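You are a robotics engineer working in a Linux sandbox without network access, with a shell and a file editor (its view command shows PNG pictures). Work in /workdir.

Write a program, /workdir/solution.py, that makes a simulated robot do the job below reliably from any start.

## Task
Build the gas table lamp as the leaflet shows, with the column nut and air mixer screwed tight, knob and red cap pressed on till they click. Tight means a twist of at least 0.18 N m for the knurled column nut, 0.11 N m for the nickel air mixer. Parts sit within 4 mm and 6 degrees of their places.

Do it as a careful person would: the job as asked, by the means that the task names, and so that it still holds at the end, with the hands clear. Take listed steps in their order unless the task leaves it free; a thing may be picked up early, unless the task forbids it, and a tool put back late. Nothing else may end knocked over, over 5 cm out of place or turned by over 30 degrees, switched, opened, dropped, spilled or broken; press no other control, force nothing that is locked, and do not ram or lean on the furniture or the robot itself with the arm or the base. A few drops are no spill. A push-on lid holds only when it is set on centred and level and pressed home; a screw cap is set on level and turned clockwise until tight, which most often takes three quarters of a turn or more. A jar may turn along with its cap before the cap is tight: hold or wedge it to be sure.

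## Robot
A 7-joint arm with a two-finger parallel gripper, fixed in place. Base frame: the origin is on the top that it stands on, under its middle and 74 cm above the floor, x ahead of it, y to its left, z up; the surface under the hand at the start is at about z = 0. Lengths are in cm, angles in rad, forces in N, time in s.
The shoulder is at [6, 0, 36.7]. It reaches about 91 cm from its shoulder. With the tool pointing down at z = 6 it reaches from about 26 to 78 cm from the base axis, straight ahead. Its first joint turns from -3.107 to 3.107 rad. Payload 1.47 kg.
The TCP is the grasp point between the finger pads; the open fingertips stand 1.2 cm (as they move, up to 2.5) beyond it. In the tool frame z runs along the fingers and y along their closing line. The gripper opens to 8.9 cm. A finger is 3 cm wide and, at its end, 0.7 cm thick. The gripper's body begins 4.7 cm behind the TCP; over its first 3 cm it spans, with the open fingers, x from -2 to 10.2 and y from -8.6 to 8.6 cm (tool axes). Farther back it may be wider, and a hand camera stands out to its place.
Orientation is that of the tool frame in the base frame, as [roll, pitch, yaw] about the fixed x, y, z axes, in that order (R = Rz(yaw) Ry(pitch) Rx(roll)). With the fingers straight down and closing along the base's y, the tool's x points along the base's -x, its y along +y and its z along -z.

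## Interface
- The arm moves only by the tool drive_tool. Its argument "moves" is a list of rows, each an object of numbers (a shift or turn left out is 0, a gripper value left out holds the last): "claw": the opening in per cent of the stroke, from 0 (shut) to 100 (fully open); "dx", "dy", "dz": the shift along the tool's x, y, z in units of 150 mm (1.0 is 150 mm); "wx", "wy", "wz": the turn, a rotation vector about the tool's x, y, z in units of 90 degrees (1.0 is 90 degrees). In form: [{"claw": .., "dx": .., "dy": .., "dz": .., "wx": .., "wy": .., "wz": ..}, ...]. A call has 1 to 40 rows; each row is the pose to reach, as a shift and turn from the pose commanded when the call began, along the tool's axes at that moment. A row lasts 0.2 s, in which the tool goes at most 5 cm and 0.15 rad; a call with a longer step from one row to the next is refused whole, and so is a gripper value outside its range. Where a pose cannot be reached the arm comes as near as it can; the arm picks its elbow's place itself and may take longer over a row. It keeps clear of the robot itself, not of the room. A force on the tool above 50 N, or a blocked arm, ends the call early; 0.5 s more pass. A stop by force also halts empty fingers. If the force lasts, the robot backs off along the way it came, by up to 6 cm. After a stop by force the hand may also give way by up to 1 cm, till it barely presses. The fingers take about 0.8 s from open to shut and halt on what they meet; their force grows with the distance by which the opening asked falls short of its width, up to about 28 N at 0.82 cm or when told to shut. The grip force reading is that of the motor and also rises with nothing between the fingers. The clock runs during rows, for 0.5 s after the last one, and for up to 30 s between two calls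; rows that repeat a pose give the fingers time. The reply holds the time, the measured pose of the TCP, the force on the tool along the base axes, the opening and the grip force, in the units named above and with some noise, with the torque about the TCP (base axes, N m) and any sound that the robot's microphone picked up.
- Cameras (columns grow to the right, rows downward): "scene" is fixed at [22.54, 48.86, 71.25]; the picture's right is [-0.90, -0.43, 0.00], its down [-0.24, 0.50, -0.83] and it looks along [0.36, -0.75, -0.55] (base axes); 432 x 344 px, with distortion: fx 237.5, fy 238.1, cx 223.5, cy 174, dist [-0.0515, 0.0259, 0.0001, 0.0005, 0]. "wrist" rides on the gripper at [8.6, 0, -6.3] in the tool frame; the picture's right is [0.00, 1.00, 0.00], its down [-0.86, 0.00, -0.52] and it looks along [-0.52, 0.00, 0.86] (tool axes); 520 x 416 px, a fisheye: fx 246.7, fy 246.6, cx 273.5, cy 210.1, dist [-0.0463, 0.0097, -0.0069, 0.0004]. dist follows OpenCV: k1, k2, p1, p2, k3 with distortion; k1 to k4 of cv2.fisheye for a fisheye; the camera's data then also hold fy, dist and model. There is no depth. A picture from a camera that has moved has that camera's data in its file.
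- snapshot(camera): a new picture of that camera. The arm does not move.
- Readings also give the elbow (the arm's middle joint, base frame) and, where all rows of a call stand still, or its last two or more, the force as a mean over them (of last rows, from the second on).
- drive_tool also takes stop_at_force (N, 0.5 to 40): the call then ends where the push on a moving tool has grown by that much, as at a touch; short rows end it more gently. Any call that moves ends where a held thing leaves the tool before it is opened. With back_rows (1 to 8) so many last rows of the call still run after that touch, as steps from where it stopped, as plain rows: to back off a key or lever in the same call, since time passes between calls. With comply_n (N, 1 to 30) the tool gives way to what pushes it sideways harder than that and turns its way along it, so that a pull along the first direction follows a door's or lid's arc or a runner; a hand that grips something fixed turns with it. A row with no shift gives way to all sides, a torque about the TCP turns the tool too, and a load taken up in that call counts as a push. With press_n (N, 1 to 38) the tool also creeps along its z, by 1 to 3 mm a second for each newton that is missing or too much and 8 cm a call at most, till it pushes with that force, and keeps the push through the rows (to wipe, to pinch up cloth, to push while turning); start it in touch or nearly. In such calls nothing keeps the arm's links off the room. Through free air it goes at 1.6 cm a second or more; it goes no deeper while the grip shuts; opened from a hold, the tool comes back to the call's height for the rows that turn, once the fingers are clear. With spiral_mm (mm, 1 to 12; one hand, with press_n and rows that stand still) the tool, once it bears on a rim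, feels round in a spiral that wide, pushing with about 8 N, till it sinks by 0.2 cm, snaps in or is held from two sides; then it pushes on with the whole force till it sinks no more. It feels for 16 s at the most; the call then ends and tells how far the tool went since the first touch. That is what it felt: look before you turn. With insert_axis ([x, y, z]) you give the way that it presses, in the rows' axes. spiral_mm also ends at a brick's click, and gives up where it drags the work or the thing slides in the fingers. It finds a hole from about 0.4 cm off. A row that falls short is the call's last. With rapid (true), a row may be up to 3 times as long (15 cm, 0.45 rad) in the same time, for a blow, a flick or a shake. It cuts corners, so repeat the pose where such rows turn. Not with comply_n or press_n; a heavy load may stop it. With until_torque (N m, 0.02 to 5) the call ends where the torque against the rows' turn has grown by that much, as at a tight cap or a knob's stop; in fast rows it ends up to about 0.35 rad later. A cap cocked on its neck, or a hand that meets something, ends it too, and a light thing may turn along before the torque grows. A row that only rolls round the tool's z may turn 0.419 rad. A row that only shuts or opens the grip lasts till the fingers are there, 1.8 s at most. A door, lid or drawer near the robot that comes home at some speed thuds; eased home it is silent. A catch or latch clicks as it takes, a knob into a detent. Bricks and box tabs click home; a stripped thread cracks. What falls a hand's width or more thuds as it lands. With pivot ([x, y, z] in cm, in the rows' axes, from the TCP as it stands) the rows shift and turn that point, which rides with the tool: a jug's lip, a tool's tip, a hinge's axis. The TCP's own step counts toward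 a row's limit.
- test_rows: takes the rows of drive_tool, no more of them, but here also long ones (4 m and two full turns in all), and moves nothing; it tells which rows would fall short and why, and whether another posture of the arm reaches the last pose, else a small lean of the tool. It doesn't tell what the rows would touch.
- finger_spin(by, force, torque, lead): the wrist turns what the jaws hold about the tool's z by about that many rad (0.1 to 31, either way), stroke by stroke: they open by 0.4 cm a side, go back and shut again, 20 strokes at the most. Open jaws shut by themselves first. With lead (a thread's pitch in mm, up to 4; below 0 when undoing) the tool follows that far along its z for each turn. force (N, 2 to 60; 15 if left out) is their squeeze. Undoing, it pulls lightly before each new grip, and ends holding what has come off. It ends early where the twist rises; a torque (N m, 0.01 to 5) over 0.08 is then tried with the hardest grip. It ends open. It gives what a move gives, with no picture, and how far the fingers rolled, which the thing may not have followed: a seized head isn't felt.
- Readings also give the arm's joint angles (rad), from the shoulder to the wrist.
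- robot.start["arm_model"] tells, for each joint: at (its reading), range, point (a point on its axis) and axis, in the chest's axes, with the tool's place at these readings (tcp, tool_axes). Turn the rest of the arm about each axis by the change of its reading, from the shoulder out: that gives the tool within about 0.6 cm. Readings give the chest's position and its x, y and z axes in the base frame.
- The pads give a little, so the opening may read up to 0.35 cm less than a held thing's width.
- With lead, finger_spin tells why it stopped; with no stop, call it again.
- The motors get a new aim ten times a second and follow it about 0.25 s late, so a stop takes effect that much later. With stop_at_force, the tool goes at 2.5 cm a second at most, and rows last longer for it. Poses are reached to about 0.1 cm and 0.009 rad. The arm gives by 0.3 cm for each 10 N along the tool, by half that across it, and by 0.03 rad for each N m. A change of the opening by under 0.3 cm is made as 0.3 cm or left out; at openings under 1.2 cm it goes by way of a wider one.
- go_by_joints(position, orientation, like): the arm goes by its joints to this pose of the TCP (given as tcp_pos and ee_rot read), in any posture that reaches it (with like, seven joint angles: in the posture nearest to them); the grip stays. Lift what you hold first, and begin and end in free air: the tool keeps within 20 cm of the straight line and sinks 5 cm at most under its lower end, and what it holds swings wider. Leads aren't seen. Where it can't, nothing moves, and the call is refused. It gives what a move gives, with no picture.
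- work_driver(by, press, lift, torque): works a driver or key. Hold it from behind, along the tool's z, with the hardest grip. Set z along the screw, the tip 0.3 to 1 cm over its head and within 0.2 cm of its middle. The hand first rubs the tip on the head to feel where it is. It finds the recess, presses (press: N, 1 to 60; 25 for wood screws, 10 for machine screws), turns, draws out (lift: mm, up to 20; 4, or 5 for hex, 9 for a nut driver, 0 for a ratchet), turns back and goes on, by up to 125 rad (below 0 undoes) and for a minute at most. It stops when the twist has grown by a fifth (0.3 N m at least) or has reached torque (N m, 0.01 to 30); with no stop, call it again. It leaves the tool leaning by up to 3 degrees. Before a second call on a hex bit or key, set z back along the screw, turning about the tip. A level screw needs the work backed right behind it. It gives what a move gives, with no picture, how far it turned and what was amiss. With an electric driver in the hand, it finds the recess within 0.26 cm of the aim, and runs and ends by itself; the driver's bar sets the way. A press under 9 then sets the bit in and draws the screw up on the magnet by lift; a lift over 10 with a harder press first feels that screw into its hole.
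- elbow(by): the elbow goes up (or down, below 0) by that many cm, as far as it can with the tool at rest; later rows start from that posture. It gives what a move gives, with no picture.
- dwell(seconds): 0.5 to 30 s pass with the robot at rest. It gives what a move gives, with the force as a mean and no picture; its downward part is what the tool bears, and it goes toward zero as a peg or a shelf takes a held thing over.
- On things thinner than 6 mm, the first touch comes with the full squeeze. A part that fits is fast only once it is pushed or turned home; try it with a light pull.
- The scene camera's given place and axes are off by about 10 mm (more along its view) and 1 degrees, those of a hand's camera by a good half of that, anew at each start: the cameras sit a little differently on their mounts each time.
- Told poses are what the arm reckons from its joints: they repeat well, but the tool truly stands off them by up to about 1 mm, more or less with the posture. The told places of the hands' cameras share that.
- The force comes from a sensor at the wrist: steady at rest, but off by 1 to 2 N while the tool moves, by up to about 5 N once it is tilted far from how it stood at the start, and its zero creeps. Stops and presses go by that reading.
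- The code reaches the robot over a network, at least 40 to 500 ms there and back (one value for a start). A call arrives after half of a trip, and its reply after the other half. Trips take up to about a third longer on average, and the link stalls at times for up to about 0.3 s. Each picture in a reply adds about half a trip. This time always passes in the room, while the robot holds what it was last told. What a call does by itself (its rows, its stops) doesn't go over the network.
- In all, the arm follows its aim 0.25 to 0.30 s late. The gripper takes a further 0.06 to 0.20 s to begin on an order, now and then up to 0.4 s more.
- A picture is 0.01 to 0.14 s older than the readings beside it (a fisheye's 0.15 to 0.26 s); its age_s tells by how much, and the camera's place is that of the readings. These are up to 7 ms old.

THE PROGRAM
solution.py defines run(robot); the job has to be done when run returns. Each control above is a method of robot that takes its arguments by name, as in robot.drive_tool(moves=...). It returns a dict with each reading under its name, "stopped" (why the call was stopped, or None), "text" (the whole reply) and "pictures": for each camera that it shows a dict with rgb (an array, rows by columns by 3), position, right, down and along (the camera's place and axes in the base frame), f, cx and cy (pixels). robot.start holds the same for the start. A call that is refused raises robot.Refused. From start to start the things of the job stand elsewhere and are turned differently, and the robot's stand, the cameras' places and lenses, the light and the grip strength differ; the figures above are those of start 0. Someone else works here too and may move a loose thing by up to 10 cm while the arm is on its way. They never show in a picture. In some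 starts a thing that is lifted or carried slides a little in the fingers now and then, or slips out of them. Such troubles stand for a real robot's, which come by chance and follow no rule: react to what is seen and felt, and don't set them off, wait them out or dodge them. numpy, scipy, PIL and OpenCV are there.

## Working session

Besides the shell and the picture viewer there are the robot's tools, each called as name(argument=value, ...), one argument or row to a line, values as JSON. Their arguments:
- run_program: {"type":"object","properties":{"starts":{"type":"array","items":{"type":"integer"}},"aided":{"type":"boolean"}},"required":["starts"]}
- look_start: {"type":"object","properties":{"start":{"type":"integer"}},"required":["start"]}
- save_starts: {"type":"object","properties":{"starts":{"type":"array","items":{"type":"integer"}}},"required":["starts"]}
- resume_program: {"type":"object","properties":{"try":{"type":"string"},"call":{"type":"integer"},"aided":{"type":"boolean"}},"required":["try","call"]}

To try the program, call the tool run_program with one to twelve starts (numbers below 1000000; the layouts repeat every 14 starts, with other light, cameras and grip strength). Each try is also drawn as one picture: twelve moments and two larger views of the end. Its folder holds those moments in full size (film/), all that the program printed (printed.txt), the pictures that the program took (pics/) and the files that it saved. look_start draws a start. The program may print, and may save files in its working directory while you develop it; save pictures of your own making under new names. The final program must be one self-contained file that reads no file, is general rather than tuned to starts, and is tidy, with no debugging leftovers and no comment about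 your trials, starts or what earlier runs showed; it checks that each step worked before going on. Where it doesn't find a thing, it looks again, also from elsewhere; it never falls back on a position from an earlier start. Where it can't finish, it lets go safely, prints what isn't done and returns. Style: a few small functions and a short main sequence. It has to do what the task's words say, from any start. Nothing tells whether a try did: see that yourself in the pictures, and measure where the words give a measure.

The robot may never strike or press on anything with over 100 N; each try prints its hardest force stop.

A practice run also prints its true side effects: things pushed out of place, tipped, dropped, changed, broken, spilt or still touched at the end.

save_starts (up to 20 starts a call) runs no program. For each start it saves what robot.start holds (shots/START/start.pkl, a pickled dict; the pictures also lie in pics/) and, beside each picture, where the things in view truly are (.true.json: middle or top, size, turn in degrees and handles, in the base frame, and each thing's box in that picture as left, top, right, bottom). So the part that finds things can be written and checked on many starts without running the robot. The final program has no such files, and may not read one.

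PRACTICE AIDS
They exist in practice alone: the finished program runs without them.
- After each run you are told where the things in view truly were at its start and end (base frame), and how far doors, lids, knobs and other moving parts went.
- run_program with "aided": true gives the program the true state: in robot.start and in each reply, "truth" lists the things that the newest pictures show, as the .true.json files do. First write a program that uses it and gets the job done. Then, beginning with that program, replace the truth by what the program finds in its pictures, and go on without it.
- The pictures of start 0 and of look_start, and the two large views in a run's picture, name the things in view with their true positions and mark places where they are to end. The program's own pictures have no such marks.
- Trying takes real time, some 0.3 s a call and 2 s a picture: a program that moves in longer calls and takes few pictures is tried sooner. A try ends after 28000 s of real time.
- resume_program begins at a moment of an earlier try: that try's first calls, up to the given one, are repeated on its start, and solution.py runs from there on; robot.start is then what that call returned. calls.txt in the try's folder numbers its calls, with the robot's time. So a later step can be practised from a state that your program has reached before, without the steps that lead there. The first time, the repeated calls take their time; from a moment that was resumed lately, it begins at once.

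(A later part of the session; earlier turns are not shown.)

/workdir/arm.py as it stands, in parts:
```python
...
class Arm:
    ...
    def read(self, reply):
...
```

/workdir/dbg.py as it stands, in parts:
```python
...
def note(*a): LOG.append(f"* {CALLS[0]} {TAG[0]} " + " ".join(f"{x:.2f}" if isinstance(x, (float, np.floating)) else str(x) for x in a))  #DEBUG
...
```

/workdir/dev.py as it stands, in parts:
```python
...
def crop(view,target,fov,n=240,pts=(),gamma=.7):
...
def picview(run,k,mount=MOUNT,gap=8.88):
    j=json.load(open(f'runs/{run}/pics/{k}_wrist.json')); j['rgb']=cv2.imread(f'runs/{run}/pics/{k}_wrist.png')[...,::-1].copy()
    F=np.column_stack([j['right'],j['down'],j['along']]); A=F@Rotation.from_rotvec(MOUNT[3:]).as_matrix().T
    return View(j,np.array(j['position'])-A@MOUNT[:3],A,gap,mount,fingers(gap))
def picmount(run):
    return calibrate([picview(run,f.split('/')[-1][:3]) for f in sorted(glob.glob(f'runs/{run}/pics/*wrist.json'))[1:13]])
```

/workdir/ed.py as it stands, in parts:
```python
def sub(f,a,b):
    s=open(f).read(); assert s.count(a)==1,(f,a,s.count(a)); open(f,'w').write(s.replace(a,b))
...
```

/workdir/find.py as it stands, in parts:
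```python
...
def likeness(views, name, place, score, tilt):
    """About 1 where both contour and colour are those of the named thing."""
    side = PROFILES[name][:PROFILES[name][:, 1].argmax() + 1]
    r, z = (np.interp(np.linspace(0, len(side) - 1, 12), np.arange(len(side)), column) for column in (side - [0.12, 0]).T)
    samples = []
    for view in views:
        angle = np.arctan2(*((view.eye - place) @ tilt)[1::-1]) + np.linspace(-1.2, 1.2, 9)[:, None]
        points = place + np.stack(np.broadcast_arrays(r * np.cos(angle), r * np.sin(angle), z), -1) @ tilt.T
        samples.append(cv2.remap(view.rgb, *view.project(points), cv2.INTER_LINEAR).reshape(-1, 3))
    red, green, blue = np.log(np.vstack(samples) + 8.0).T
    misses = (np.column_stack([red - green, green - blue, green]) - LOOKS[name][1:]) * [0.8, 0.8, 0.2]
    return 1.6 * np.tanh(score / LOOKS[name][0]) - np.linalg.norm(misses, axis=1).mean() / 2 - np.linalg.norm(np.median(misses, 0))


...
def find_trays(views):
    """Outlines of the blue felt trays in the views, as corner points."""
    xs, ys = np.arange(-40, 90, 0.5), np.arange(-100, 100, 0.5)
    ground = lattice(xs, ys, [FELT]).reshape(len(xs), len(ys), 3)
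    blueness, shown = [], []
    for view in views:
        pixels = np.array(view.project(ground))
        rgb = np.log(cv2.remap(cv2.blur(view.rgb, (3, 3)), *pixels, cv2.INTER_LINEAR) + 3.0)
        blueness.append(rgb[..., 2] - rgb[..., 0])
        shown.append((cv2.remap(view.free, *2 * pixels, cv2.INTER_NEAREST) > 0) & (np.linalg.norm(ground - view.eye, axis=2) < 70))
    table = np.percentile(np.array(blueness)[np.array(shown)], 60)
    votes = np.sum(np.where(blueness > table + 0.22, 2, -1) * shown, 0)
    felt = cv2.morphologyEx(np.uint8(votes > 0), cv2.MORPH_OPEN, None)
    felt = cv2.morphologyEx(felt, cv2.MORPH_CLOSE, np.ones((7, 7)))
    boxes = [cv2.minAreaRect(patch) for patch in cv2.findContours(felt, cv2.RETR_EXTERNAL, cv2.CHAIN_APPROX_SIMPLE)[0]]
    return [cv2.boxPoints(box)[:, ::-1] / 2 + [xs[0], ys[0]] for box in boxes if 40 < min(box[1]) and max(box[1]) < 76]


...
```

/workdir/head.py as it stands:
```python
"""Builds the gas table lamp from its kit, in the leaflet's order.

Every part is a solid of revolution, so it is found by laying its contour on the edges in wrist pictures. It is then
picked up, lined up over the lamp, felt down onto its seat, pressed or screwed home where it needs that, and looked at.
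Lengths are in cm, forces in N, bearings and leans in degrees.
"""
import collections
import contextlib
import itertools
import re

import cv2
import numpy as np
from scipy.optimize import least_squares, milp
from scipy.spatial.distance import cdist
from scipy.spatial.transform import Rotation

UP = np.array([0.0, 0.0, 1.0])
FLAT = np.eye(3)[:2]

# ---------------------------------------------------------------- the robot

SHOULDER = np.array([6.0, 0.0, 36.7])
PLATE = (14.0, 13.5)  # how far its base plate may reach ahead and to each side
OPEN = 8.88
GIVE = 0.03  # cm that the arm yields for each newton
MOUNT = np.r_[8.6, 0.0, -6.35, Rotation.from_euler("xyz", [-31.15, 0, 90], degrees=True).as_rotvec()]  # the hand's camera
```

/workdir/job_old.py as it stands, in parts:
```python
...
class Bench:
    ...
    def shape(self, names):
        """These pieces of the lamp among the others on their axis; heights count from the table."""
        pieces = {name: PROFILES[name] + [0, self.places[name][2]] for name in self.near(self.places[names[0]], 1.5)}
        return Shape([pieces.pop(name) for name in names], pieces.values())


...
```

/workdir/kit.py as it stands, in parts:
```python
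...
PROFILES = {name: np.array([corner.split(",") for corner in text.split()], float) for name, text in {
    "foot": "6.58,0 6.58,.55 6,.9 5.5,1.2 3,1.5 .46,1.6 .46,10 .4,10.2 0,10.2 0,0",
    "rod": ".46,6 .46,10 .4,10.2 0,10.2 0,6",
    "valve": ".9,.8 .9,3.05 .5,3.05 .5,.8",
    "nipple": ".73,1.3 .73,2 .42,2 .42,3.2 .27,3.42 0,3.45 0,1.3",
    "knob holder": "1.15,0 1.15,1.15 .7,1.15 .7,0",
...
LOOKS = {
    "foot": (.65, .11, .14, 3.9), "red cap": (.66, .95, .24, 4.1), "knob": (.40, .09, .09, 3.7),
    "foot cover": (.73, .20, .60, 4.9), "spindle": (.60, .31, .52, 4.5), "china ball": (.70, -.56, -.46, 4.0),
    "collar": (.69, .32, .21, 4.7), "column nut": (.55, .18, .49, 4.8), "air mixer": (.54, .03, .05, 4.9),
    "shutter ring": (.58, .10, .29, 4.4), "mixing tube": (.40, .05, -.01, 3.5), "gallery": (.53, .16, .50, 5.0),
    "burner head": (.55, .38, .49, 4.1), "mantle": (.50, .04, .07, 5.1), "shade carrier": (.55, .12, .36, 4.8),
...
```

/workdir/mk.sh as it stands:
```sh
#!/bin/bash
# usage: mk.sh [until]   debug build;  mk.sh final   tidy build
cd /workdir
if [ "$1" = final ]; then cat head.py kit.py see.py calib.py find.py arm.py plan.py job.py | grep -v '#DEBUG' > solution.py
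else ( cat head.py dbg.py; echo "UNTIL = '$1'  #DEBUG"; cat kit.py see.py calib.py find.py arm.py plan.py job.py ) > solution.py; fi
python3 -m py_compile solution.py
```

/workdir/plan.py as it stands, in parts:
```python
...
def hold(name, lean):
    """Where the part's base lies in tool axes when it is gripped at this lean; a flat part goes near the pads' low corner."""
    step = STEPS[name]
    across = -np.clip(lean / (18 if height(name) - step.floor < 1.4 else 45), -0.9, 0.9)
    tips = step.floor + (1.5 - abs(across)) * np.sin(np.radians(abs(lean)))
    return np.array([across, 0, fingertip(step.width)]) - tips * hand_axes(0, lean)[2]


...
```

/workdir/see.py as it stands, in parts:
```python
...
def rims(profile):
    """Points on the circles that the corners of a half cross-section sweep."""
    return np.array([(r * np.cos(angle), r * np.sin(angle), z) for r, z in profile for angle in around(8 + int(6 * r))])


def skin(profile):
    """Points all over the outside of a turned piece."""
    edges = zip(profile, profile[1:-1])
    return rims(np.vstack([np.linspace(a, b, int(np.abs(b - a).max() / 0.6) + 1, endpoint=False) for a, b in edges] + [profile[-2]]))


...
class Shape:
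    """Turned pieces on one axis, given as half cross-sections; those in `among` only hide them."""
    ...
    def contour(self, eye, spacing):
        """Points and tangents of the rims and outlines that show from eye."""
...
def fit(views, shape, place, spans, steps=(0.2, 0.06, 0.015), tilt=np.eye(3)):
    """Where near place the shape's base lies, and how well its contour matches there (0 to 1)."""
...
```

```bash
cd /workdir && sed -n '123p;343p;400p' solution.py; python3 - <<'EOF'
from ed import *
sub('see.py','''    edges = zip(profile, profile[1:-1])
    return rims(np.vstack([np.linspace(a, b, int(np.abs(b - a).max() / 0.6) + 1, endpoint=False) for a, b in edges] + [profile[-2]]))''','''    edges = [np.linspace(a, b, int(np.abs(b - a).max() / 0.6) + 1, endpoint=False) for a, b in zip(profile, profile[1:-1])]
    return rims(np.vstack([*edges, profile[-2]]))''')
sub('find.py','''    return 1.6 * np.tanh(score / LOOKS[name][0]) - np.linalg.norm(misses, axis=1).mean() / 2 - np.linalg.norm(np.median(misses, 0))''','''    off_colour = np.linalg.norm(misses, axis=1).mean() / 2 + np.linalg.norm(np.median(misses, 0))
    return 1.6 * np.tanh(score / LOOKS[name][0]) - off_colour''')
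sub('find.py','''        shown.append((cv2.remap(view.free, *2 * pixels, cv2.INTER_NEAREST) > 0) & (np.linalg.norm(ground - view.eye, axis=2) < 70))''','''        close = np.linalg.norm(ground - view.eye, axis=2) < 70
        shown.append(close & (cv2.remap(view.free, *2 * pixels, cv2.INTER_NEAREST) > 0))''')
EOF
./mk.sh final; python3 - <<'EOF'
import ast,re
s=open('/workdir/solution.py').read(); t=ast.parse(s)
names=[n.name for n in ast.walk(t) if isinstance(n,(ast.FunctionDef,ast.ClassDef))]+[x.id for n in t.body if isinstance(n,ast.Assign) for x in n.targets]
print([n for n in names if len(re.findall(r'\b'+n+r'\b',s))<2], [w for w in ('note(','TAG','THERE','SHOTS','open(','truth') if w in s])
EOF
mkdir -p old/045 && cp head.py kit.py see.py calib.py find.py arm.py plan.py job.py solution.py old/045/
```

```text
    return rims(np.vstack([np.linspace(a, b, int(np.abs(b - a).max() / 0.6) + 1, endpoint=False) for a, b in edges] + [profile[-2]]))
    return 1.6 * np.tanh(score / LOOKS[name][0]) - np.linalg.norm(misses, axis=1).mean() / 2 - np.linalg.norm(np.median(misses, 0))
        shown.append((cv2.remap(view.free, *2 * pixels, cv2.INTER_NEAREST) > 0) & (np.linalg.norm(ground - view.eye, axis=2) < 70))
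['run'] []
```

run_program(
  starts=[94,95,96,97,98,99,100,101,102,103,104,105],
)

```text
start 94: the program ran to its end; ended at 1454 s after 502 calls; force stops 0; side effects: none; picture: runs/045_start94/film.png
truly, at the start (base frame, cm): table lamp foot middle [30.3, -39.2, 5.1], turned -88.0 degrees; brass foot cover middle [20.3, -22.1, 1.6], turned -91.0 degrees; bronze spindle middle [20.6, -54.0, 1.9], turned -92.0 degrees; blue china ball middle [34.5, -61.6, 2.4], turned -92.0 degrees; copper collar middle [20.4, -60.6, 1.4], turned -92.0 degrees; air shutter ring middle [27.4, -60.8, 1.7], turned -92.0 degrees; blued mixing tube middle [41.0, -74.4, 3.3], turned -92.0 degrees; pierced gallery middle [30.3, -22.4, 1.8], turned -91.0 degrees; bronze burner head middle [27.2, -67.4, 1.9], turned -92.0 degrees; white lamp mantle middle [34.0, -74.2, 3.4], turned -92.0 degrees; shade carrier middle [23.0, -7.9, 1.5], turned -91.0 degrees; glass chimney middle [42.1, -63.2, 5.9], turned -92.0 degrees; green glass shade middle [38.2, -8.2, 4.3], turned -91.0 degrees; nickel shade crown middle [40.3, -22.6, 1.5], turned -91.0 degrees; copper smoke cowl middle [38.1, -54.5, 2.5], turned -92.0 degrees; knurled column nut middle [20.2, -67.2, 2.2], turned -92.0 degrees
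truly, at the end (base frame, cm): table lamp foot middle [30.3, -39.2, 5.1], turned -88.0 degrees; brass foot cover middle [30.2, -37.8, 2.3], turned -88.0 degrees; blue china ball middle [30.3, -37.8, 6.5], turned 26.0 degrees; white lamp mantle middle [30.3, -37.8, 19.1], turned -150.0 degrees; shade carrier middle [30.4, -37.8, 15.6], turned -114.0 degrees; glass chimney middle [30.4, -37.8, 20.1], turned -89.0 degrees; green glass shade middle [30.4, -37.8, 18.7], turned -134.0 degrees; nickel shade crown middle [30.4, -37.8, 21.8], turned -95.0 degrees; copper smoke cowl middle [30.4, -37.8, 25.9], turned -89.0 degrees; black gas knob middle [30.5, -44.0, 3.2], turned -73.0 degrees; gas table lamp leaflet middle [57.1, -37.9, 13.3], turned -90.0 degrees

start 95: the program ran to its end; ended at 1247 s after 543 calls; force stops 1, the hardest at 50 N; side effects: none; picture: runs/045_start95/film.png
truly, at the start (base frame, cm): table lamp foot middle [30.6, -38.4, 5.1], turned -87.0 degrees; brass foot cover middle [21.1, -21.5, 1.6], turned -90.0 degrees; bronze spindle middle [20.9, -54.5, 1.9], turned -92.0 degrees; blue china ball middle [34.8, -62.1, 2.4], turned -92.0 degrees; copper collar middle [20.7, -61.1, 1.4], turned -92.0 degrees; air shutter ring middle [27.7, -61.3, 1.7], turned -92.0 degrees; blued mixing tube middle [41.3, -74.9, 3.3], turned -92.0 degrees; pierced gallery middle [31.1, -21.4, 1.8], turned -90.0 degrees; bronze burner head middle [27.5, -67.9, 1.9], turned -92.0 degrees; white lamp mantle middle [34.3, -74.7, 3.4], turned -92.0 degrees; shade carrier middle [23.5, -7.2, 1.5], turned -90.0 degrees; glass chimney middle [42.3, -63.7, 5.9], turned -92.0 degrees; green glass shade middle [38.7, -7.1, 4.3], turned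 -90.0 degrees; nickel shade crown middle [41.1, -21.4, 1.5], turned -90.0 degrees; copper smoke cowl middle [38.4, -55.0, 2.5], turned -92.0 degrees; knurled column nut middle [20.5, -67.7, 2.2], turned -92.0 degrees
truly, at the end (base frame, cm): table lamp foot middle [30.6, -38.4, 5.1], turned -87.0 degrees; brass foot cover middle [30.5, -37.0, 2.3], turned -88.0 degrees; white lamp mantle middle [30.6, -37.1, 19.1], turned -149.0 degrees; shade carrier middle [30.4, -36.9, 15.6], turned -114.0 degrees; glass chimney middle [30.5, -37.0, 20.1], turned -87.0 degrees; green glass shade middle [30.5, -37.0, 18.7], turned -134.0 degrees; nickel shade crown middle [30.5, -37.0, 21.8], turned -95.0 degrees; copper smoke cowl middle [30.6, -37.0, 25.9], turned -88.0 degrees; black gas knob middle [30.8, -43.2, 3.2], turned -72.0 degrees; gas table lamp leaflet middle [57.3, -38.1, 13.3], turned -91.0 degrees
burner head: it slipped out of the fingers

start 96: the program ran to its end; ended at 1263 s after 530 calls; force stops 0; side effects: none; picture: runs/045_start96/film.png
truly, at the start (base frame, cm): table lamp foot middle [32.4, -39.2, 5.1], turned -93.0 degrees; brass foot cover middle [20.7, -23.8, 1.6], turned -91.0 degrees; bronze spindle middle [21.3, -54.0, 1.9], turned -90.0 degrees; blue china ball middle [35.4, -61.2, 2.4], turned -90.0 degrees; copper collar middle [21.3, -60.6, 1.4], turned -90.0 degrees; air shutter ring middle [28.3, -60.6, 1.7], turned -90.0 degrees; blued mixing tube middle [42.3, -73.8, 3.3], turned -90.0 degrees; pierced gallery middle [30.7, -23.9, 1.8], turned -91.0 degrees; bronze burner head middle [28.3, -67.2, 1.9], turned -90.0 degrees; white lamp mantle middle [35.3, -73.8, 3.4], turned -90.0 degrees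; shade carrier middle [23.3, -9.5, 1.5], turned -91.0 degrees; glass chimney middle [43.0, -62.6, 5.9], turned -90.0 degrees; green glass shade middle [38.5, -9.7, 4.3], turned -91.0 degrees; nickel shade crown middle [40.7, -24.1, 1.5], turned -91.0 degrees; copper smoke cowl middle [38.8, -54.0, 2.5], turned -90.0 degrees; knurled column nut middle [21.3, -67.2, 2.2], turned -90.0 degrees
truly, at the end (base frame, cm): table lamp foot middle [32.4, -39.1, 5.1], turned -93.0 degrees; brass foot cover middle [32.5, -37.7, 2.3], turned -90.0 degrees; blue china ball middle [32.5, -37.7, 6.5], turned 29.0 degrees; white lamp mantle middle [32.5, -37.7, 19.1], turned -146.0 degrees; shade carrier middle [32.6, -37.7, 15.6], turned -127.0 degrees; glass chimney middle [32.6, -37.7, 20.1], turned -85.0 degrees; green glass shade middle [32.7, -37.7, 18.7], turned -129.0 degrees; nickel shade crown middle [32.7, -37.7, 21.8], turned -101.0 degrees; copper smoke cowl middle [32.6, -37.8, 25.9], turned -86.0 degrees; black gas knob middle [32.1, -43.9, 3.2], turned -71.0 degrees; gas table lamp leaflet middle [57.1, -40.3, 13.3], turned -90.0 degrees

start 97: the program ran to its end; ended at 1288 s after 547 calls; force stops 0; side effects: none; picture: runs/045_start97/film.png
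truly, at the start (base frame, cm): table lamp foot middle [29.7, -38.8, 5.1], turned -89.0 degrees; brass foot cover middle [20.8, -22.8, 1.6], turned -85.0 degrees; bronze spindle middle [21.3, -54.0, 1.9], turned -90.0 degrees; blue china ball middle [35.4, -61.2, 2.4], turned -90.0 degrees; copper collar middle [21.3, -60.6, 1.4], turned -90.0 degrees; air shutter ring middle [28.3, -60.6, 1.7], turned -90.0 degrees; blued mixing tube middle [42.3, -73.8, 3.3], turned -90.0 degrees; pierced gallery middle [30.8, -22.0, 1.8], turned -85.0 degrees; bronze burner head middle [28.3, -67.2, 1.9], turned -90.0 degrees; white lamp mantle middle [35.3, -73.8, 3.4], turned -90.0 degrees; shade carrier middle [22.0, -8.4, 1.5], turned -85.0 degrees; glass chimney middle [43.0, -62.6, 5.9], turned -90.0 degrees; green glass shade middle [37.2, -7.1, 4.3], turned -85.0 degrees; nickel shade crown middle [40.8, -21.1, 1.5], turned -85.0 degrees; copper smoke cowl middle [38.8, -54.0, 2.5], turned -90.0 degrees; knurled column nut middle [21.3, -67.2, 2.2], turned -90.0 degrees
truly, at the end (base frame, cm): table lamp foot middle [29.7, -38.8, 5.1], turned -89.0 degrees; brass foot cover middle [29.7, -37.4, 2.3], turned -88.0 degrees; white lamp mantle middle [29.8, -37.5, 19.1], turned -150.0 degrees; shade carrier middle [29.7, -37.4, 15.6], turned -115.0 degrees; glass chimney middle [29.7, -37.5, 20.1], turned -87.0 degrees; green glass shade middle [29.7, -37.4, 18.7], turned -130.0 degrees; nickel shade crown middle [29.7, -37.4, 21.8], turned -101.0 degrees; copper smoke cowl middle [29.8, -37.5, 25.9], turned -94.0 degrees; black gas knob middle [29.8, -43.6, 3.2], turned -73.0 degrees; gas table lamp leaflet middle [58.5, -38.2, 13.3], turned -90.0 degrees
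shade carrier: it slipped out of the fingers
smoke cowl: it slipped out of the fingers

start 98: the program ran to its end; ended at 1251 s after 537 calls; force stops 0; side effects: none; picture: runs/045_start98/film.png
truly, at the start (base frame, cm): table lamp foot middle [33.2, -40.5, 5.1], turned -91.0 degrees; brass foot cover middle [19.0, -22.6, 1.6], turned -97.0 degrees; bronze spindle middle [19.2, -53.7, 1.9], turned -90.0 degrees; blue china ball middle [33.3, -61.0, 2.4], turned -90.0 degrees; copper collar middle [19.2, -60.3, 1.4], turned -90.0 degrees; air shutter ring middle [26.2, -60.3, 1.7], turned -90.0 degrees; blued mixing tube middle [40.1, -73.6, 3.3], turned -90.0 degrees; pierced gallery middle [28.9, -23.8, 1.8], turned -97.0 degrees; bronze burner head middle [26.1, -66.9, 1.9], turned -90.0 degrees; white lamp mantle middle [33.1, -73.6, 3.4], turned -90.0 degrees; shade carrier middle [23.1, -8.6, 1.5], turned -97.0 degrees; glass chimney middle [40.9, -62.4, 5.9], turned -90.0 degrees; green glass shade middle [38.2, -10.5, 4.3], turned -97.0 degrees; nickel shade crown middle [38.9, -24.9, 1.5], turned -97.0 degrees; copper smoke cowl middle [36.7, -53.8, 2.5], turned -90.0 degrees; knurled column nut middle [19.1, -66.9, 2.2], turned -90.0 degrees
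truly, at the end (base frame, cm): table lamp foot middle [33.2, -40.5, 5.1], turned -91.0 degrees; brass foot cover middle [33.2, -39.1, 2.3], turned -90.0 degrees; blue china ball middle [33.3, -39.1, 6.5], turned 30.0 degrees; white lamp mantle middle [33.3, -39.2, 19.1], turned -116.0 degrees; shade carrier middle [33.3, -39.0, 15.6], turned -125.0 degrees; glass chimney middle [33.3, -39.1, 20.1], turned -80.0 degrees; green glass shade middle [33.4, -39.0, 18.7], turned -134.0 degrees; nickel shade crown middle [33.4, -39.0, 21.8], turned -93.0 degrees; copper smoke cowl middle [33.4, -39.1, 25.9], turned -85.0 degrees; black gas knob middle [33.1, -45.3, 3.2], turned -99.0 degrees; gas table lamp leaflet middle [57.0, -39.0, 13.3], turned -90.0 degrees

start 99: the program ran to its end; ended at 1252 s after 514 calls; force stops 0; side effects: none; picture: runs/045_start99/film.png
truly, at the start (base frame, cm): table lamp foot middle [33.4, -39.5, 5.1], turned -97.0 degrees; brass foot cover middle [20.6, -21.7, 1.6], turned -90.0 degrees; bronze spindle middle [20.8, -54.7, 1.9], turned -89.0 degrees; blue china ball middle [35.0, -61.6, 2.4], turned -89.0 degrees; copper collar middle [20.9, -61.3, 1.4], turned -89.0 degrees; air shutter ring middle [27.9, -61.1, 1.7], turned -89.0 degrees; blued mixing tube middle [42.2, -74.0, 3.3], turned -89.0 degrees; pierced gallery middle [30.6, -21.8, 1.8], turned -90.0 degrees; bronze burner head middle [28.1, -67.7, 1.9], turned -89.0 degrees; white lamp mantle middle [35.2, -74.2, 3.4], turned -89.0 degrees; shade carrier middle [23.1, -7.4, 1.5], turned -90.0 degrees; glass chimney middle [42.7, -62.8, 5.9], turned -89.0 degrees; green glass shade middle [38.3, -7.5, 4.3], turned -90.0 degrees; nickel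 shade crown middle [40.6, -21.9, 1.5], turned -90.0 degrees; copper smoke cowl middle [38.3, -54.3, 2.5], turned -89.0 degrees; knurled column nut middle [21.1, -67.9, 2.2], turned -89.0 degrees
truly, at the end (base frame, cm): table lamp foot middle [33.4, -39.5, 5.1], turned -97.0 degrees; white lamp mantle middle [33.5, -38.2, 19.1], turned -140.0 degrees; shade carrier middle [33.4, -38.2, 15.6], turned -102.0 degrees; glass chimney middle [33.5, -38.2, 20.1], turned -83.0 degrees; green glass shade middle [33.5, -38.3, 18.7], turned -131.0 degrees; nickel shade crown middle [33.5, -38.3, 21.8], turned -108.0 degrees; copper smoke cowl middle [33.6, -38.2, 25.9], turned -85.0 degrees; black gas knob middle [32.8, -44.3, 3.2], turned -59.0 degrees; gas table lamp leaflet middle [57.0, -39.0, 13.3], turned -90.0 degrees

start 100: the program ran to its end; ended at 1963 s after 789 calls; force stops 0; side effects: none; picture: runs/045_start100/film.png
truly, at the start (base frame, cm): table lamp foot middle [34.1, -39.3, 5.1], turned -97.0 degrees; brass foot cover middle [21.4, -22.3, 1.6], turned -89.0 degrees; bronze spindle middle [20.6, -54.7, 1.9], turned -92.0 degrees; blue china ball middle [34.5, -62.4, 2.4], turned -92.0 degrees; copper collar middle [20.4, -61.3, 1.4], turned -92.0 degrees; air shutter ring middle [27.4, -61.5, 1.7], turned -92.0 degrees; blued mixing tube middle [40.9, -75.2, 3.3], turned -92.0 degrees; pierced gallery middle [31.4, -22.1, 1.8], turned -89.0 degrees; bronze burner head middle [27.2, -68.1, 1.9], turned -92.0 degrees; white lamp mantle middle [33.9, -74.9, 3.4], turned -92.0 degrees; shade carrier middle [23.5, -7.9, 1.5], turned -89.0 degrees; glass chimney middle [42.0, -64.0, 5.9], turned -92.0 degrees;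 green glass shade middle [38.7, -7.7, 4.3], turned -89.0 degrees; nickel shade crown middle [41.4, -21.9, 1.5], turned -89.0 degrees; copper smoke cowl middle [38.1, -55.3, 2.5], turned -92.0 degrees; knurled column nut middle [20.2, -67.9, 2.2], turned -92.0 degrees
truly, at the end (base frame, cm): table lamp foot middle [34.1, -39.3, 5.1], turned -96.0 degrees; brass foot cover middle [34.2, -37.9, 2.3], turned -86.0 degrees; blue china ball middle [34.3, -37.9, 6.5], turned 30.0 degrees; shade carrier middle [34.4, -37.9, 15.6], turned -99.0 degrees; glass chimney middle [34.4, -37.9, 20.1], turned -84.0 degrees; green glass shade middle [34.4, -37.9, 18.7], turned -128.0 degrees; nickel shade crown middle [34.4, -37.8, 21.8], turned -99.0 degrees; copper smoke cowl middle [34.4, -38.0, 25.9], turned -86.0 degrees; black gas knob middle [33.6, -44.0, 3.2], turned -70.0 degrees; gas table lamp leaflet middle [57.7, -40.4, 13.3], turned -92.0 degrees
red cap: it does not go in
red cap: it does not go in
shade: it slipped out of the fingers
shade crown: it slipped out of the fingers

start 101: the program ran to its end; ended at 1324 s after 517 calls; force stops 0; side effects: none; picture: runs/045_start101/film.png
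truly, at the start (base frame, cm): table lamp foot middle [34.4, -38.5, 5.1], turned -82.0 degrees; brass foot cover middle [19.8, -21.5, 1.6], turned -93.0 degrees; bronze spindle middle [20.5, -53.1, 1.9], turned -93.0 degrees; blue china ball middle [34.1, -61.1, 2.4], turned -93.0 degrees; copper collar middle [20.1, -59.7, 1.4], turned -93.0 degrees; air shutter ring middle [27.1, -60.1, 1.7], turned -93.0 degrees; blued mixing tube middle [40.4, -74.0, 3.3], turned -93.0 degrees; pierced gallery middle [29.8, -22.1, 1.8], turned -93.0 degrees; bronze burner head middle [26.7, -66.7, 1.9], turned -93.0 degrees; white lamp mantle middle [33.4, -73.7, 3.4], turned -93.0 degrees; shade carrier middle [23.0, -7.4, 1.5], turned -93.0 degrees; glass chimney middle [41.7, -62.9, 5.9], turned -93.0 degrees; green glass shade middle [38.2, -8.3, 4.3], turned -93.0 degrees; nickel shade crown middle [39.8, -22.7, 1.5], turned -93.0 degrees; copper smoke cowl middle [37.9, -54.1, 2.5], turned -93.0 degrees; knurled column nut middle [19.7, -66.3, 2.2], turned -93.0 degrees
truly, at the end (base frame, cm): table lamp foot middle [34.4, -38.5, 5.1], turned -82.0 degrees; brass foot cover middle [34.2, -37.2, 2.3], turned -87.0 degrees; blue china ball middle [34.3, -37.2, 6.5], turned 29.0 degrees; white lamp mantle middle [34.4, -37.2, 19.1], turned -117.0 degrees; shade carrier middle [34.4, -37.1, 15.6], turned -103.0 degrees; glass chimney middle [34.4, -37.1, 20.1], turned -86.0 degrees; green glass shade middle [34.4, -37.1, 18.7], turned -131.0 degrees; nickel shade crown middle [34.4, -37.1, 21.8], turned -92.0 degrees; copper smoke cowl middle [34.4, -37.1, 25.9], turned -86.0 degrees; black gas knob middle [35.1, -43.3, 3.2], turned -100.0 degrees; gas table lamp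 leaflet middle [57.8, -38.0, 13.3], turned -88.0 degrees

start 102: the program ran to its end; ended at 1234 s after 529 calls; force stops 0; side effects: none; picture: runs/045_start102/film.png
truly, at the start (base frame, cm): table lamp foot middle [33.7, -33.4, 5.1], turned -85.0 degrees; brass foot cover middle [20.4, -18.6, 1.6], turned -90.0 degrees; bronze spindle middle [20.1, -47.9, 1.9], turned -88.0 degrees; blue china ball middle [34.4, -54.8, 2.4], turned -88.0 degrees; copper collar middle [20.3, -54.5, 1.4], turned -88.0 degrees; air shutter ring middle [27.3, -54.4, 1.7], turned -88.0 degrees; blued mixing tube middle [41.6, -67.2, 3.3], turned -88.0 degrees; pierced gallery middle [30.4, -18.5, 1.8], turned -90.0 degrees; bronze burner head middle [27.4, -60.9, 1.9], turned -88.0 degrees; white lamp mantle middle [34.6, -67.4, 3.4], turned -88.0 degrees; shade carrier middle [22.7, -4.3, 1.5], turned -90.0 degrees; glass chimney middle [42.0, -56.0, 5.9], turned -88.0 degrees; green glass shade middle [37.9, -4.2, 4.3], turned -90.0 degrees; nickel shade crown middle [40.4, -18.5, 1.5], turned -90.0 degrees; copper smoke cowl middle [37.6, -47.5, 2.5], turned -88.0 degrees; knurled column nut middle [20.4, -61.1, 2.2], turned -88.0 degrees
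truly, at the end (base frame, cm): table lamp foot middle [33.7, -33.4, 5.1], turned -85.0 degrees; brass foot cover middle [33.6, -32.1, 2.3], turned -85.0 degrees; blue china ball middle [33.6, -32.0, 6.5], turned 34.0 degrees; white lamp mantle middle [33.6, -32.1, 19.1], turned -102.0 degrees; shade carrier middle [33.6, -32.0, 15.6], turned -86.0 degrees; glass chimney middle [33.6, -32.0, 20.1], turned -82.0 degrees; green glass shade middle [33.7, -32.1, 18.7], turned -131.0 degrees; nickel shade crown middle [33.7, -32.1, 21.8], turned -71.0 degrees; copper smoke cowl middle [33.6, -32.0, 25.9], turned -82.0 degrees; black gas knob middle [34.1, -38.2, 3.2], turned -114.0 degrees; gas table lamp leaflet middle [57.7, -34.0, 13.3], turned -91.0 degrees

start 103: the program ran to its end; ended at 1702 s after 730 calls; force stops 0; side effects: none; picture: runs/045_start103/film.png
truly, at the start (base frame, cm): table lamp foot middle [31.1, -38.9, 5.1], turned -85.0 degrees; brass foot cover middle [21.3, -22.3, 1.6], turned -88.0 degrees; bronze spindle middle [21.3, -54.0, 1.9], turned -90.0 degrees; blue china ball middle [35.4, -61.2, 2.4], turned -90.0 degrees; copper collar middle [21.3, -60.6, 1.4], turned -90.0 degrees; air shutter ring middle [28.3, -60.6, 1.7], turned -90.0 degrees; blued mixing tube middle [42.3, -73.8, 3.3], turned -90.0 degrees; pierced gallery middle [31.3, -21.9, 1.8], turned -88.0 degrees; bronze burner head middle [28.3, -67.2, 1.9], turned -90.0 degrees; white lamp mantle middle [35.3, -73.8, 3.4], turned -90.0 degrees; shade carrier middle [23.2, -7.9, 1.5], turned -88.0 degrees; glass chimney middle [43.0, -62.6, 5.9], turned -90.0 degrees; green glass shade middle [38.4, -7.4, 4.3], turned -88.0 degrees; nickel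 shade crown middle [41.3, -21.6, 1.5], turned -88.0 degrees; copper smoke cowl middle [38.8, -54.0, 2.5], turned -90.0 degrees; knurled column nut middle [21.3, -67.2, 2.2], turned -90.0 degrees
truly, at the end (base frame, cm): table lamp foot middle [31.1, -38.9, 5.1], turned -85.0 degrees; white lamp mantle middle [31.1, -37.4, 19.1], turned -146.0 degrees; shade carrier middle [31.1, -37.5, 15.6], turned -120.0 degrees; glass chimney middle [31.1, -37.5, 20.1], turned -91.0 degrees; green glass shade middle [31.2, -37.6, 18.7], turned -131.0 degrees; nickel shade crown middle [31.2, -37.6, 21.8], turned -121.0 degrees; copper smoke cowl middle [31.2, -37.6, 25.9], turned -88.0 degrees; black gas knob middle [31.6, -43.6, 3.2], turned -71.0 degrees; gas table lamp leaflet middle [58.3, -38.6, 13.3], turned -90.0 degrees
knob: it does not go in
knob: it does not go in

start 104: the program ran to its end; ended at 1213 s after 507 calls; force stops 0; side effects: none; picture: runs/045_start104/film.png
truly, at the start (base frame, cm): table lamp foot middle [32.8, -38.2, 5.1], turned -92.0 degrees; brass foot cover middle [21.4, -21.4, 1.6], turned -89.0 degrees; bronze spindle middle [19.9, -53.4, 1.9], turned -87.0 degrees; blue china ball middle [34.4, -59.8, 2.4], turned -87.0 degrees; copper collar middle [20.3, -60.0, 1.4], turned -87.0 degrees; air shutter ring middle [27.3, -59.6, 1.7], turned -87.0 degrees; blued mixing tube middle [42.1, -72.0, 3.3], turned -87.0 degrees; pierced gallery middle [31.4, -21.2, 1.8], turned -89.0 degrees; bronze burner head middle [27.7, -66.2, 1.9], turned -87.0 degrees; white lamp mantle middle [35.1, -72.4, 3.4], turned -87.0 degrees; shade carrier middle [23.6, -7.1, 1.5], turned -89.0 degrees; glass chimney middle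 [42.1, -60.7, 5.9], turned -87.0 degrees; green glass shade middle [38.8, -6.8, 4.3], turned -89.0 degrees; nickel shade crown middle [41.4, -21.1, 1.5], turned -89.0 degrees; copper smoke cowl middle [37.4, -52.4, 2.5], turned -87.0 degrees; knurled column nut middle [20.7, -66.6, 2.2], turned -87.0 degrees
truly, at the end (base frame, cm): table lamp foot middle [32.8, -38.2, 5.1], turned -92.0 degrees; brass foot cover middle [32.8, -36.8, 2.3], turned -86.0 degrees; blue china ball middle [32.8, -36.8, 6.5], turned 34.0 degrees; white lamp mantle middle [32.9, -36.8, 19.1], turned -113.0 degrees; shade carrier middle [32.8, -36.7, 15.6], turned -101.0 degrees; glass chimney middle [32.9, -36.7, 20.1], turned -81.0 degrees; green glass shade middle [32.9, -36.7, 18.7], turned -131.0 degrees; nickel shade crown middle [32.9, -36.7, 21.8], turned -92.0 degrees; copper smoke cowl middle [32.9, -36.7, 25.9], turned -81.0 degrees; black gas knob middle [32.6, -43.0, 3.2], turned -66.0 degrees; gas table lamp leaflet middle [57.9, -40.8, 13.3], turned -90.0 degrees
spindle: it slipped out of the fingers

start 105: the program ran to its end; ended at 1172 s after 500 calls; force stops 0; side effects: none; picture: runs/045_start105/film.png
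truly, at the start (base frame, cm): table lamp foot middle [34.3, -39.3, 5.1], turned -84.0 degrees; brass foot cover middle [20.5, -21.6, 1.6], turned -90.0 degrees; bronze spindle middle [21.3, -54.0, 1.9], turned -90.0 degrees; blue china ball middle [35.4, -61.2, 2.4], turned -90.0 degrees; copper collar middle [21.3, -60.6, 1.4], turned -90.0 degrees; air shutter ring middle [28.3, -60.6, 1.7], turned -90.0 degrees; blued mixing tube middle [42.3, -73.8, 3.3], turned -90.0 degrees; pierced gallery middle [30.5, -21.6, 1.8], turned -90.0 degrees; bronze burner head middle [28.3, -67.2, 1.9], turned -90.0 degrees; white lamp mantle middle [35.3, -73.8, 3.4], turned -90.0 degrees; shade carrier middle [23.0, -7.3, 1.5], turned -90.0 degrees; glass chimney middle [43.0, -62.6, 5.9], turned -90.0 degrees; green glass shade middle [38.2, -7.4, 4.3], turned -90.0 degrees; nickel shade crown middle [40.5, -21.7, 1.5], turned -90.0 degrees; copper smoke cowl middle [38.8, -54.0, 2.5], turned -90.0 degrees; knurled column nut middle [21.3, -67.2, 2.2], turned -90.0 degrees
truly, at the end (base frame, cm): table lamp foot middle [34.3, -39.3, 5.1], turned -84.0 degrees; white lamp mantle middle [34.2, -37.9, 19.1], turned -164.0 degrees; shade carrier middle [34.2, -37.8, 15.6], turned -101.0 degrees; glass chimney middle [34.3, -37.8, 20.1], turned -84.0 degrees; green glass shade middle [34.3, -37.8, 18.7], turned -130.0 degrees; nickel shade crown middle [34.4, -37.8, 21.8], turned -71.0 degrees; copper smoke cowl middle [34.4, -37.9, 25.9], turned -84.0 degrees; black gas knob middle [34.8, -44.0, 3.2], turned -68.0 degrees; gas table lamp leaflet middle [57.8, -37.6, 13.3], turned -88.0 degrees
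```

View /workdir/runs/045_start100/film.png

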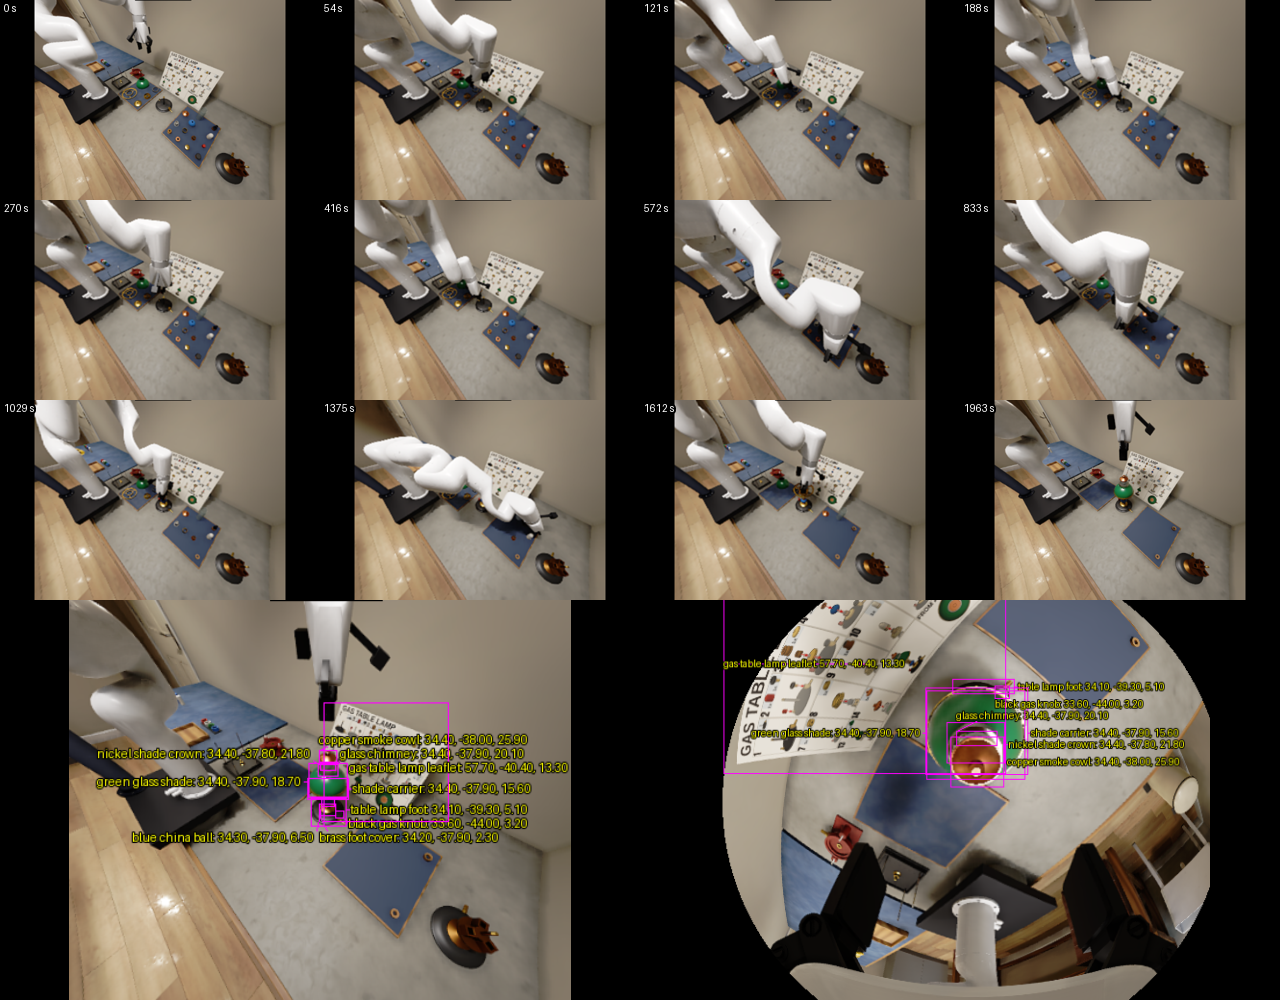

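```bash
cd /workdir && ls runs/045_start100 runs/045_start100/film; sed -n '40,46p' runs/045_start100/calls.txt | cut -c1-250; ls runs/045_start100/pics | grep wrist.png | head -50 | cut -c1-3 | xargs;  ls runs/045_start103/pics | grep wrist.png | head -60 | cut -c1-3 | xargs
```

```text
runs/045_start100:
calls.txt
film
film.png
pics
printed.txt
solution.py

runs/045_start100/film:
00_0s.png
01_54s.png
02_121s.png
03_188s.png
04_270s.png
05_416s.png
06_572s.png
07_833s.png
08_1029s.png
09_1375s.png
10_1612s.png
11_1963s.png
40 121.7 s snapshot
41 123.5 s drive_tool
42 127.7 s drive_tool
43 128.1 s snapshot
44 130.6 s drive_tool
45 134.0 s drive_tool
46 135.2 s drive_tool
000 003 005 008 011 014 017 019 022 024 030 032 035 038 041 045 054 058 152 154 156 159 162 248 250 253 262 265 273 276 311 314 316 319 322 330 333 362 365 368 376 379 387 391 394 401 403 410 413 416
000 002 005 008 010 013 016 018 024 026 029 031 034 038 042 051 055 081 085 087 090 093 103 106 196 199 201 203 207 290 292 295 304 306 308 311 320 323 352 356 359 366 369 375 378 381 389 392 400 403 406 414 417 423 427 430 437 440 449 452
```

```bash
cd /workdir && cat > t_100.py <<'EOF'
exec(open('dev.py').read())
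rows=[]
for run,n,ks,gap in (('045_start100','red cap',('058','162','276'),1.65),('045_start103','knob',('106','207','323'),2.55)):
    m=picmount(run); row=[]
    for k in ks:
        v=picview(run,k,m,gap); lean=np.degrees(np.arcsin(v.axes[2,0])); base=v.tcp+v.axes@hold(n,round(lean/4)*4); sh=Shape([PROFILES[n]])
        p,s=fit([v],sh,base,[.9*UP,.1*v.axes[:,1]],(.05,.015)); side=.1*v.axes[:,1]
        p2,s2=fit([v],sh,base,[.1*UP,side,3*np.cross(UP,side)],(.05,.015))
        print(run,k,round(lean),(p-base).round(2),round(s,2),((p2-base)@v.axes).round(2),round(s2,2))
        row+=[crop(v,base+UP,7,210),crop(v,base+UP,7,210,[base+sh.contour(v.eye-base,.25)[0]])]
    rows.append(np.hstack(row))
cv2.imwrite('/tmp/a.png',np.vstack(rows))
EOF
python3 t_100.py
```

```text
045_start100 058 16 [ 0.13  0.08 -0.17] 0.31 [-0.06 -0.15  0.14] 0.31
045_start100 162 16 [ 0.    0.   -0.07] 0.33 [-0.11  0.    0.13] 0.39
045_start100 276 16 [-0.13 -0.08  0.1 ] 0.22 [-0.12  0.15  0.12] 0.31
045_start103 106 12 [-0.01 -0.01 -0.4 ] 0.31 [ 0.33 -0.03  0.12] 0.24
045_start103 207 12 [ 0.04  0.03 -0.82] 0.33 [ 0.29 -0.03  0.22] 0.21
045_start103 323 12 [ 0.04  0.03 -0.22] 0.33 [0.02 0.05 0.16] 0.33
```

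View /tmp/a.png

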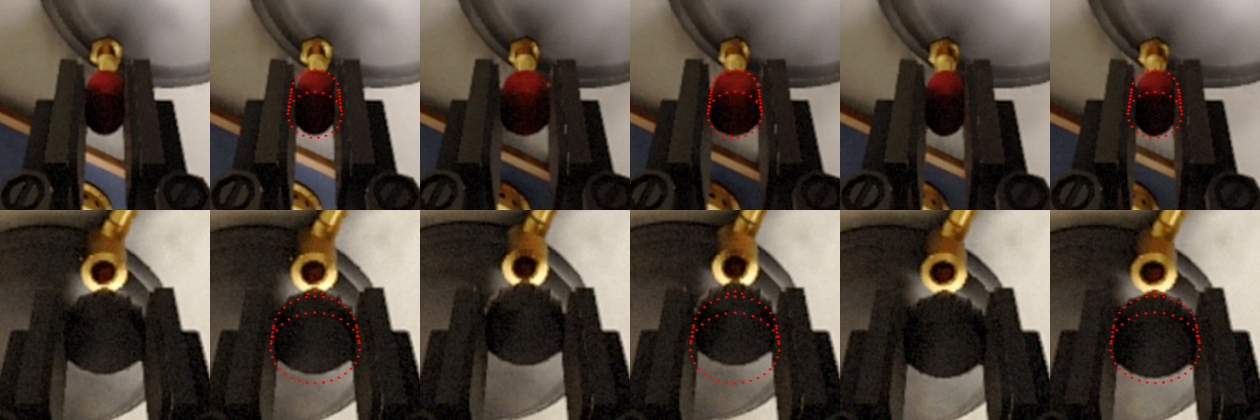

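```bash
cd /workdir && ./mk.sh "foot cover"
```

```text
(no output)
```

run_program(
  starts=[100,103],
  aided=true,
)

```text
start 100: the program ran to its end; ended at 269 s after 116 calls; force stops 0; side effects: none; picture: runs/046_start100/film.png
truly, at the start (base frame, cm): table lamp foot middle [34.1, -39.3, 5.1], turned -97.0 degrees; brass foot cover middle [21.4, -22.3, 1.6], turned -89.0 degrees; bronze spindle middle [20.6, -54.7, 1.9], turned -92.0 degrees; blue china ball middle [34.5, -62.4, 2.4], turned -92.0 degrees; copper collar middle [20.4, -61.3, 1.4], turned -92.0 degrees; air shutter ring middle [27.4, -61.5, 1.7], turned -92.0 degrees; blued mixing tube middle [40.9, -75.2, 3.3], turned -92.0 degrees; pierced gallery middle [31.4, -22.1, 1.8], turned -89.0 degrees; bronze burner head middle [27.2, -68.1, 1.9], turned -92.0 degrees; white lamp mantle middle [33.9, -74.9, 3.4], turned -92.0 degrees; shade carrier middle [23.5, -7.9, 1.5], turned -89.0 degrees; glass chimney middle [42.0, -64.0, 5.9], turned -92.0 degrees; green glass shade middle [38.7, -7.7, 4.3], turned -89.0 degrees; nickel shade crown middle [41.4, -21.9, 1.5], turned -89.0 degrees; copper smoke cowl middle [38.1, -55.3, 2.5], turned -92.0 degrees; knurled column nut middle [20.2, -67.9, 2.2], turned -92.0 degrees
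truly, at the end (base frame, cm): table lamp foot middle [34.1, -39.3, 5.1], turned -97.0 degrees; brass foot cover middle [21.4, -22.3, 1.6], turned -89.0 degrees; bronze spindle middle [20.6, -54.7, 1.9], turned -92.0 degrees; blue china ball middle [34.5, -62.4, 2.4], turned -92.0 degrees; copper collar middle [20.4, -61.3, 1.4], turned -92.0 degrees; air shutter ring middle [27.4, -61.5, 1.7], turned -92.0 degrees; blued mixing tube middle [40.9, -75.2, 3.3], turned -92.0 degrees; pierced gallery middle [31.4, -22.1, 1.8], turned -89.0 degrees; bronze burner head middle [27.2, -68.1, 1.9], turned -92.0 degrees; white lamp mantle middle [33.9, -74.9, 3.4], turned -92.0 degrees; shade carrier middle [23.5, -7.9, 1.5], turned -89.0 degrees; glass chimney middle [42.0, -64.0, 5.9], turned -92.0 degrees; green glass shade middle [38.7, -7.7, 4.3], turned -89.0 degrees; nickel shade crown middle [41.4, -21.9, 1.5], turned -89.0 degrees; copper smoke cowl middle [38.1, -55.3, 2.5], turned -92.0 degrees; knurled column nut middle [20.2, -67.9, 2.2], turned -92.0 degrees

start 103: the program ran to its end; ended at 242 s after 115 calls; force stops 0; side effects: none; picture: runs/046_start103/film.png
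truly, at the start (base frame, cm): table lamp foot middle [31.1, -38.9, 5.1], turned -85.0 degrees; brass foot cover middle [21.3, -22.3, 1.6], turned -88.0 degrees; bronze spindle middle [21.3, -54.0, 1.9], turned -90.0 degrees; blue china ball middle [35.4, -61.2, 2.4], turned -90.0 degrees; copper collar middle [21.3, -60.6, 1.4], turned -90.0 degrees; air shutter ring middle [28.3, -60.6, 1.7], turned -90.0 degrees; blued mixing tube middle [42.3, -73.8, 3.3], turned -90.0 degrees; pierced gallery middle [31.3, -21.9, 1.8], turned -88.0 degrees; bronze burner head middle [28.3, -67.2, 1.9], turned -90.0 degrees; white lamp mantle middle [35.3, -73.8, 3.4], turned -90.0 degrees; shade carrier middle [23.2, -7.9, 1.5], turned -88.0 degrees; glass chimney middle [43.0, -62.6, 5.9], turned -90.0 degrees; green glass shade middle [38.4, -7.4, 4.3], turned -88.0 degrees; nickel shade crown middle [41.3, -21.6, 1.5], turned -88.0 degrees; copper smoke cowl middle [38.8, -54.0, 2.5], turned -90.0 degrees; knurled column nut middle [21.3, -67.2, 2.2], turned -90.0 degrees
truly, at the end (base frame, cm): table lamp foot middle [31.1, -38.9, 5.1], turned -85.0 degrees; brass foot cover middle [21.3, -22.3, 1.6], turned -88.0 degrees; bronze spindle middle [21.3, -54.0, 1.9], turned -90.0 degrees; blue china ball middle [35.4, -61.2, 2.4], turned -90.0 degrees; copper collar middle [21.3, -60.6, 1.4], turned -90.0 degrees; air shutter ring middle [28.3, -60.6, 1.7], turned -90.0 degrees; blued mixing tube middle [42.3, -73.8, 3.3], turned -90.0 degrees; pierced gallery middle [31.3, -21.9, 1.8], turned -88.0 degrees; bronze burner head middle [28.3, -67.2, 1.9], turned -90.0 degrees; white lamp mantle middle [35.3, -73.8, 3.4], turned -90.0 degrees; shade carrier middle [23.2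, -7.9, 1.5], turned -88.0 degrees; glass chimney middle [43.0, -62.6, 5.9], turned -90.0 degrees; green glass shade middle [38.4, -7.4, 4.3], turned -88.0 degrees; nickel shade crown middle [41.3, -21.6, 1.5], turned -88.0 degrees; copper smoke cowl middle [38.8, -54.0, 2.5], turned -90.0 degrees; knurled column nut middle [21.3, -67.2, 2.2], turned -90.0 degrees
```

```bash
cd /workdir && ./mk.sh final; for s in 100 103; do echo == $s; grep -h '^\*' runs/046_start$s/log.txt | grep -v 'pressed\|there\|room' | grep -i "$([ $s = 100 ] && echo 'cap\|19 \[' || echo 'knob\|19 \[')" | tr -s ' ' | cut -c1-110 | head -24; done
```

```text
== 100
* 28 [ 7.86 0.04 -5.85 -0.42 -0.44 1.53] 19 [(0.89, 'mixing tube'), (0.92, 'gallery'), (0.94, 'shutter ring')]
* 36 red cap:pick gap 1.36 grip [-0.51 -0. 3.14]
* 44 red cap:put whole [ 34.9 -32.8 0. ] 0.47 [0.61, 0.4]
* 44 red cap:put mate [ 34.9 -32.8 0. ]
* 46 red cap:lower down [ 34.9 -32.8 2.05] [0.1 0.8 0.8]
* 50 red cap:lower rest [-0.03 0.03 0.01]
* 65 red cap:check over seat -0.06 0.88 0 []
== 103
* 26 [ 8.54 -0.05 -5.75 -0.42 -0.42 1.53] 19 [(0.78, 'gallery'), (0.81, 'mixing tube'), (0.82, 'shade')]
* 77 knob:pick gap 2.55 grip [-0.61 0.01 4.26]
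* 85 knob:put whole [ 31.67 -43.69 0. ] 0.45 [0.56, 0.43]
* 85 knob:put mate [ 31.64 -43.65 -0. ]
* 87 knob:lower down [ 31.66 -43.74 2.57] [ 0.8 -0.1 -0.2]
* 94 knob:lower rest [-0. -0.07 -0.06]
* 112 knob:check over seat -0.14 1.06 0 []
```

```bash
cd /workdir && cmp solution.py runs/045_start100/solution.py && echo same && cat > endm.py <<'EOF'
import cv2,glob,sys,numpy as np
ds=sorted(glob.glob(f'runs/{sys.argv[1]}_*'),key=lambda d:int(d.split('start')[1]))
ims=[]
for d in ds:
    im=cv2.imread(d+'/film.png')[700:960,220:480]; im=cv2.resize(im,(330,330),interpolation=cv2.INTER_CUBIC)
    f=cv2.imread(sorted(glob.glob(d+'/film/*'))[-1]); h,w=f.shape[:2]
    im=cv2.resize(f[int(.27*h):int(.9*h),int(.29*w):int(.79*w)],(330,330),interpolation=cv2.INTER_CUBIC)
    cv2.putText(im,d.split('start')[1],(4,16),0,.6,(0,255,255),2); ims.append(im)
cv2.imwrite('/tmp/a.png',np.vstack([np.hstack(ims[i:i+4]) for i in range(0,12,4)]))
EOF
python3 endm.py 045
```

```text
same
```

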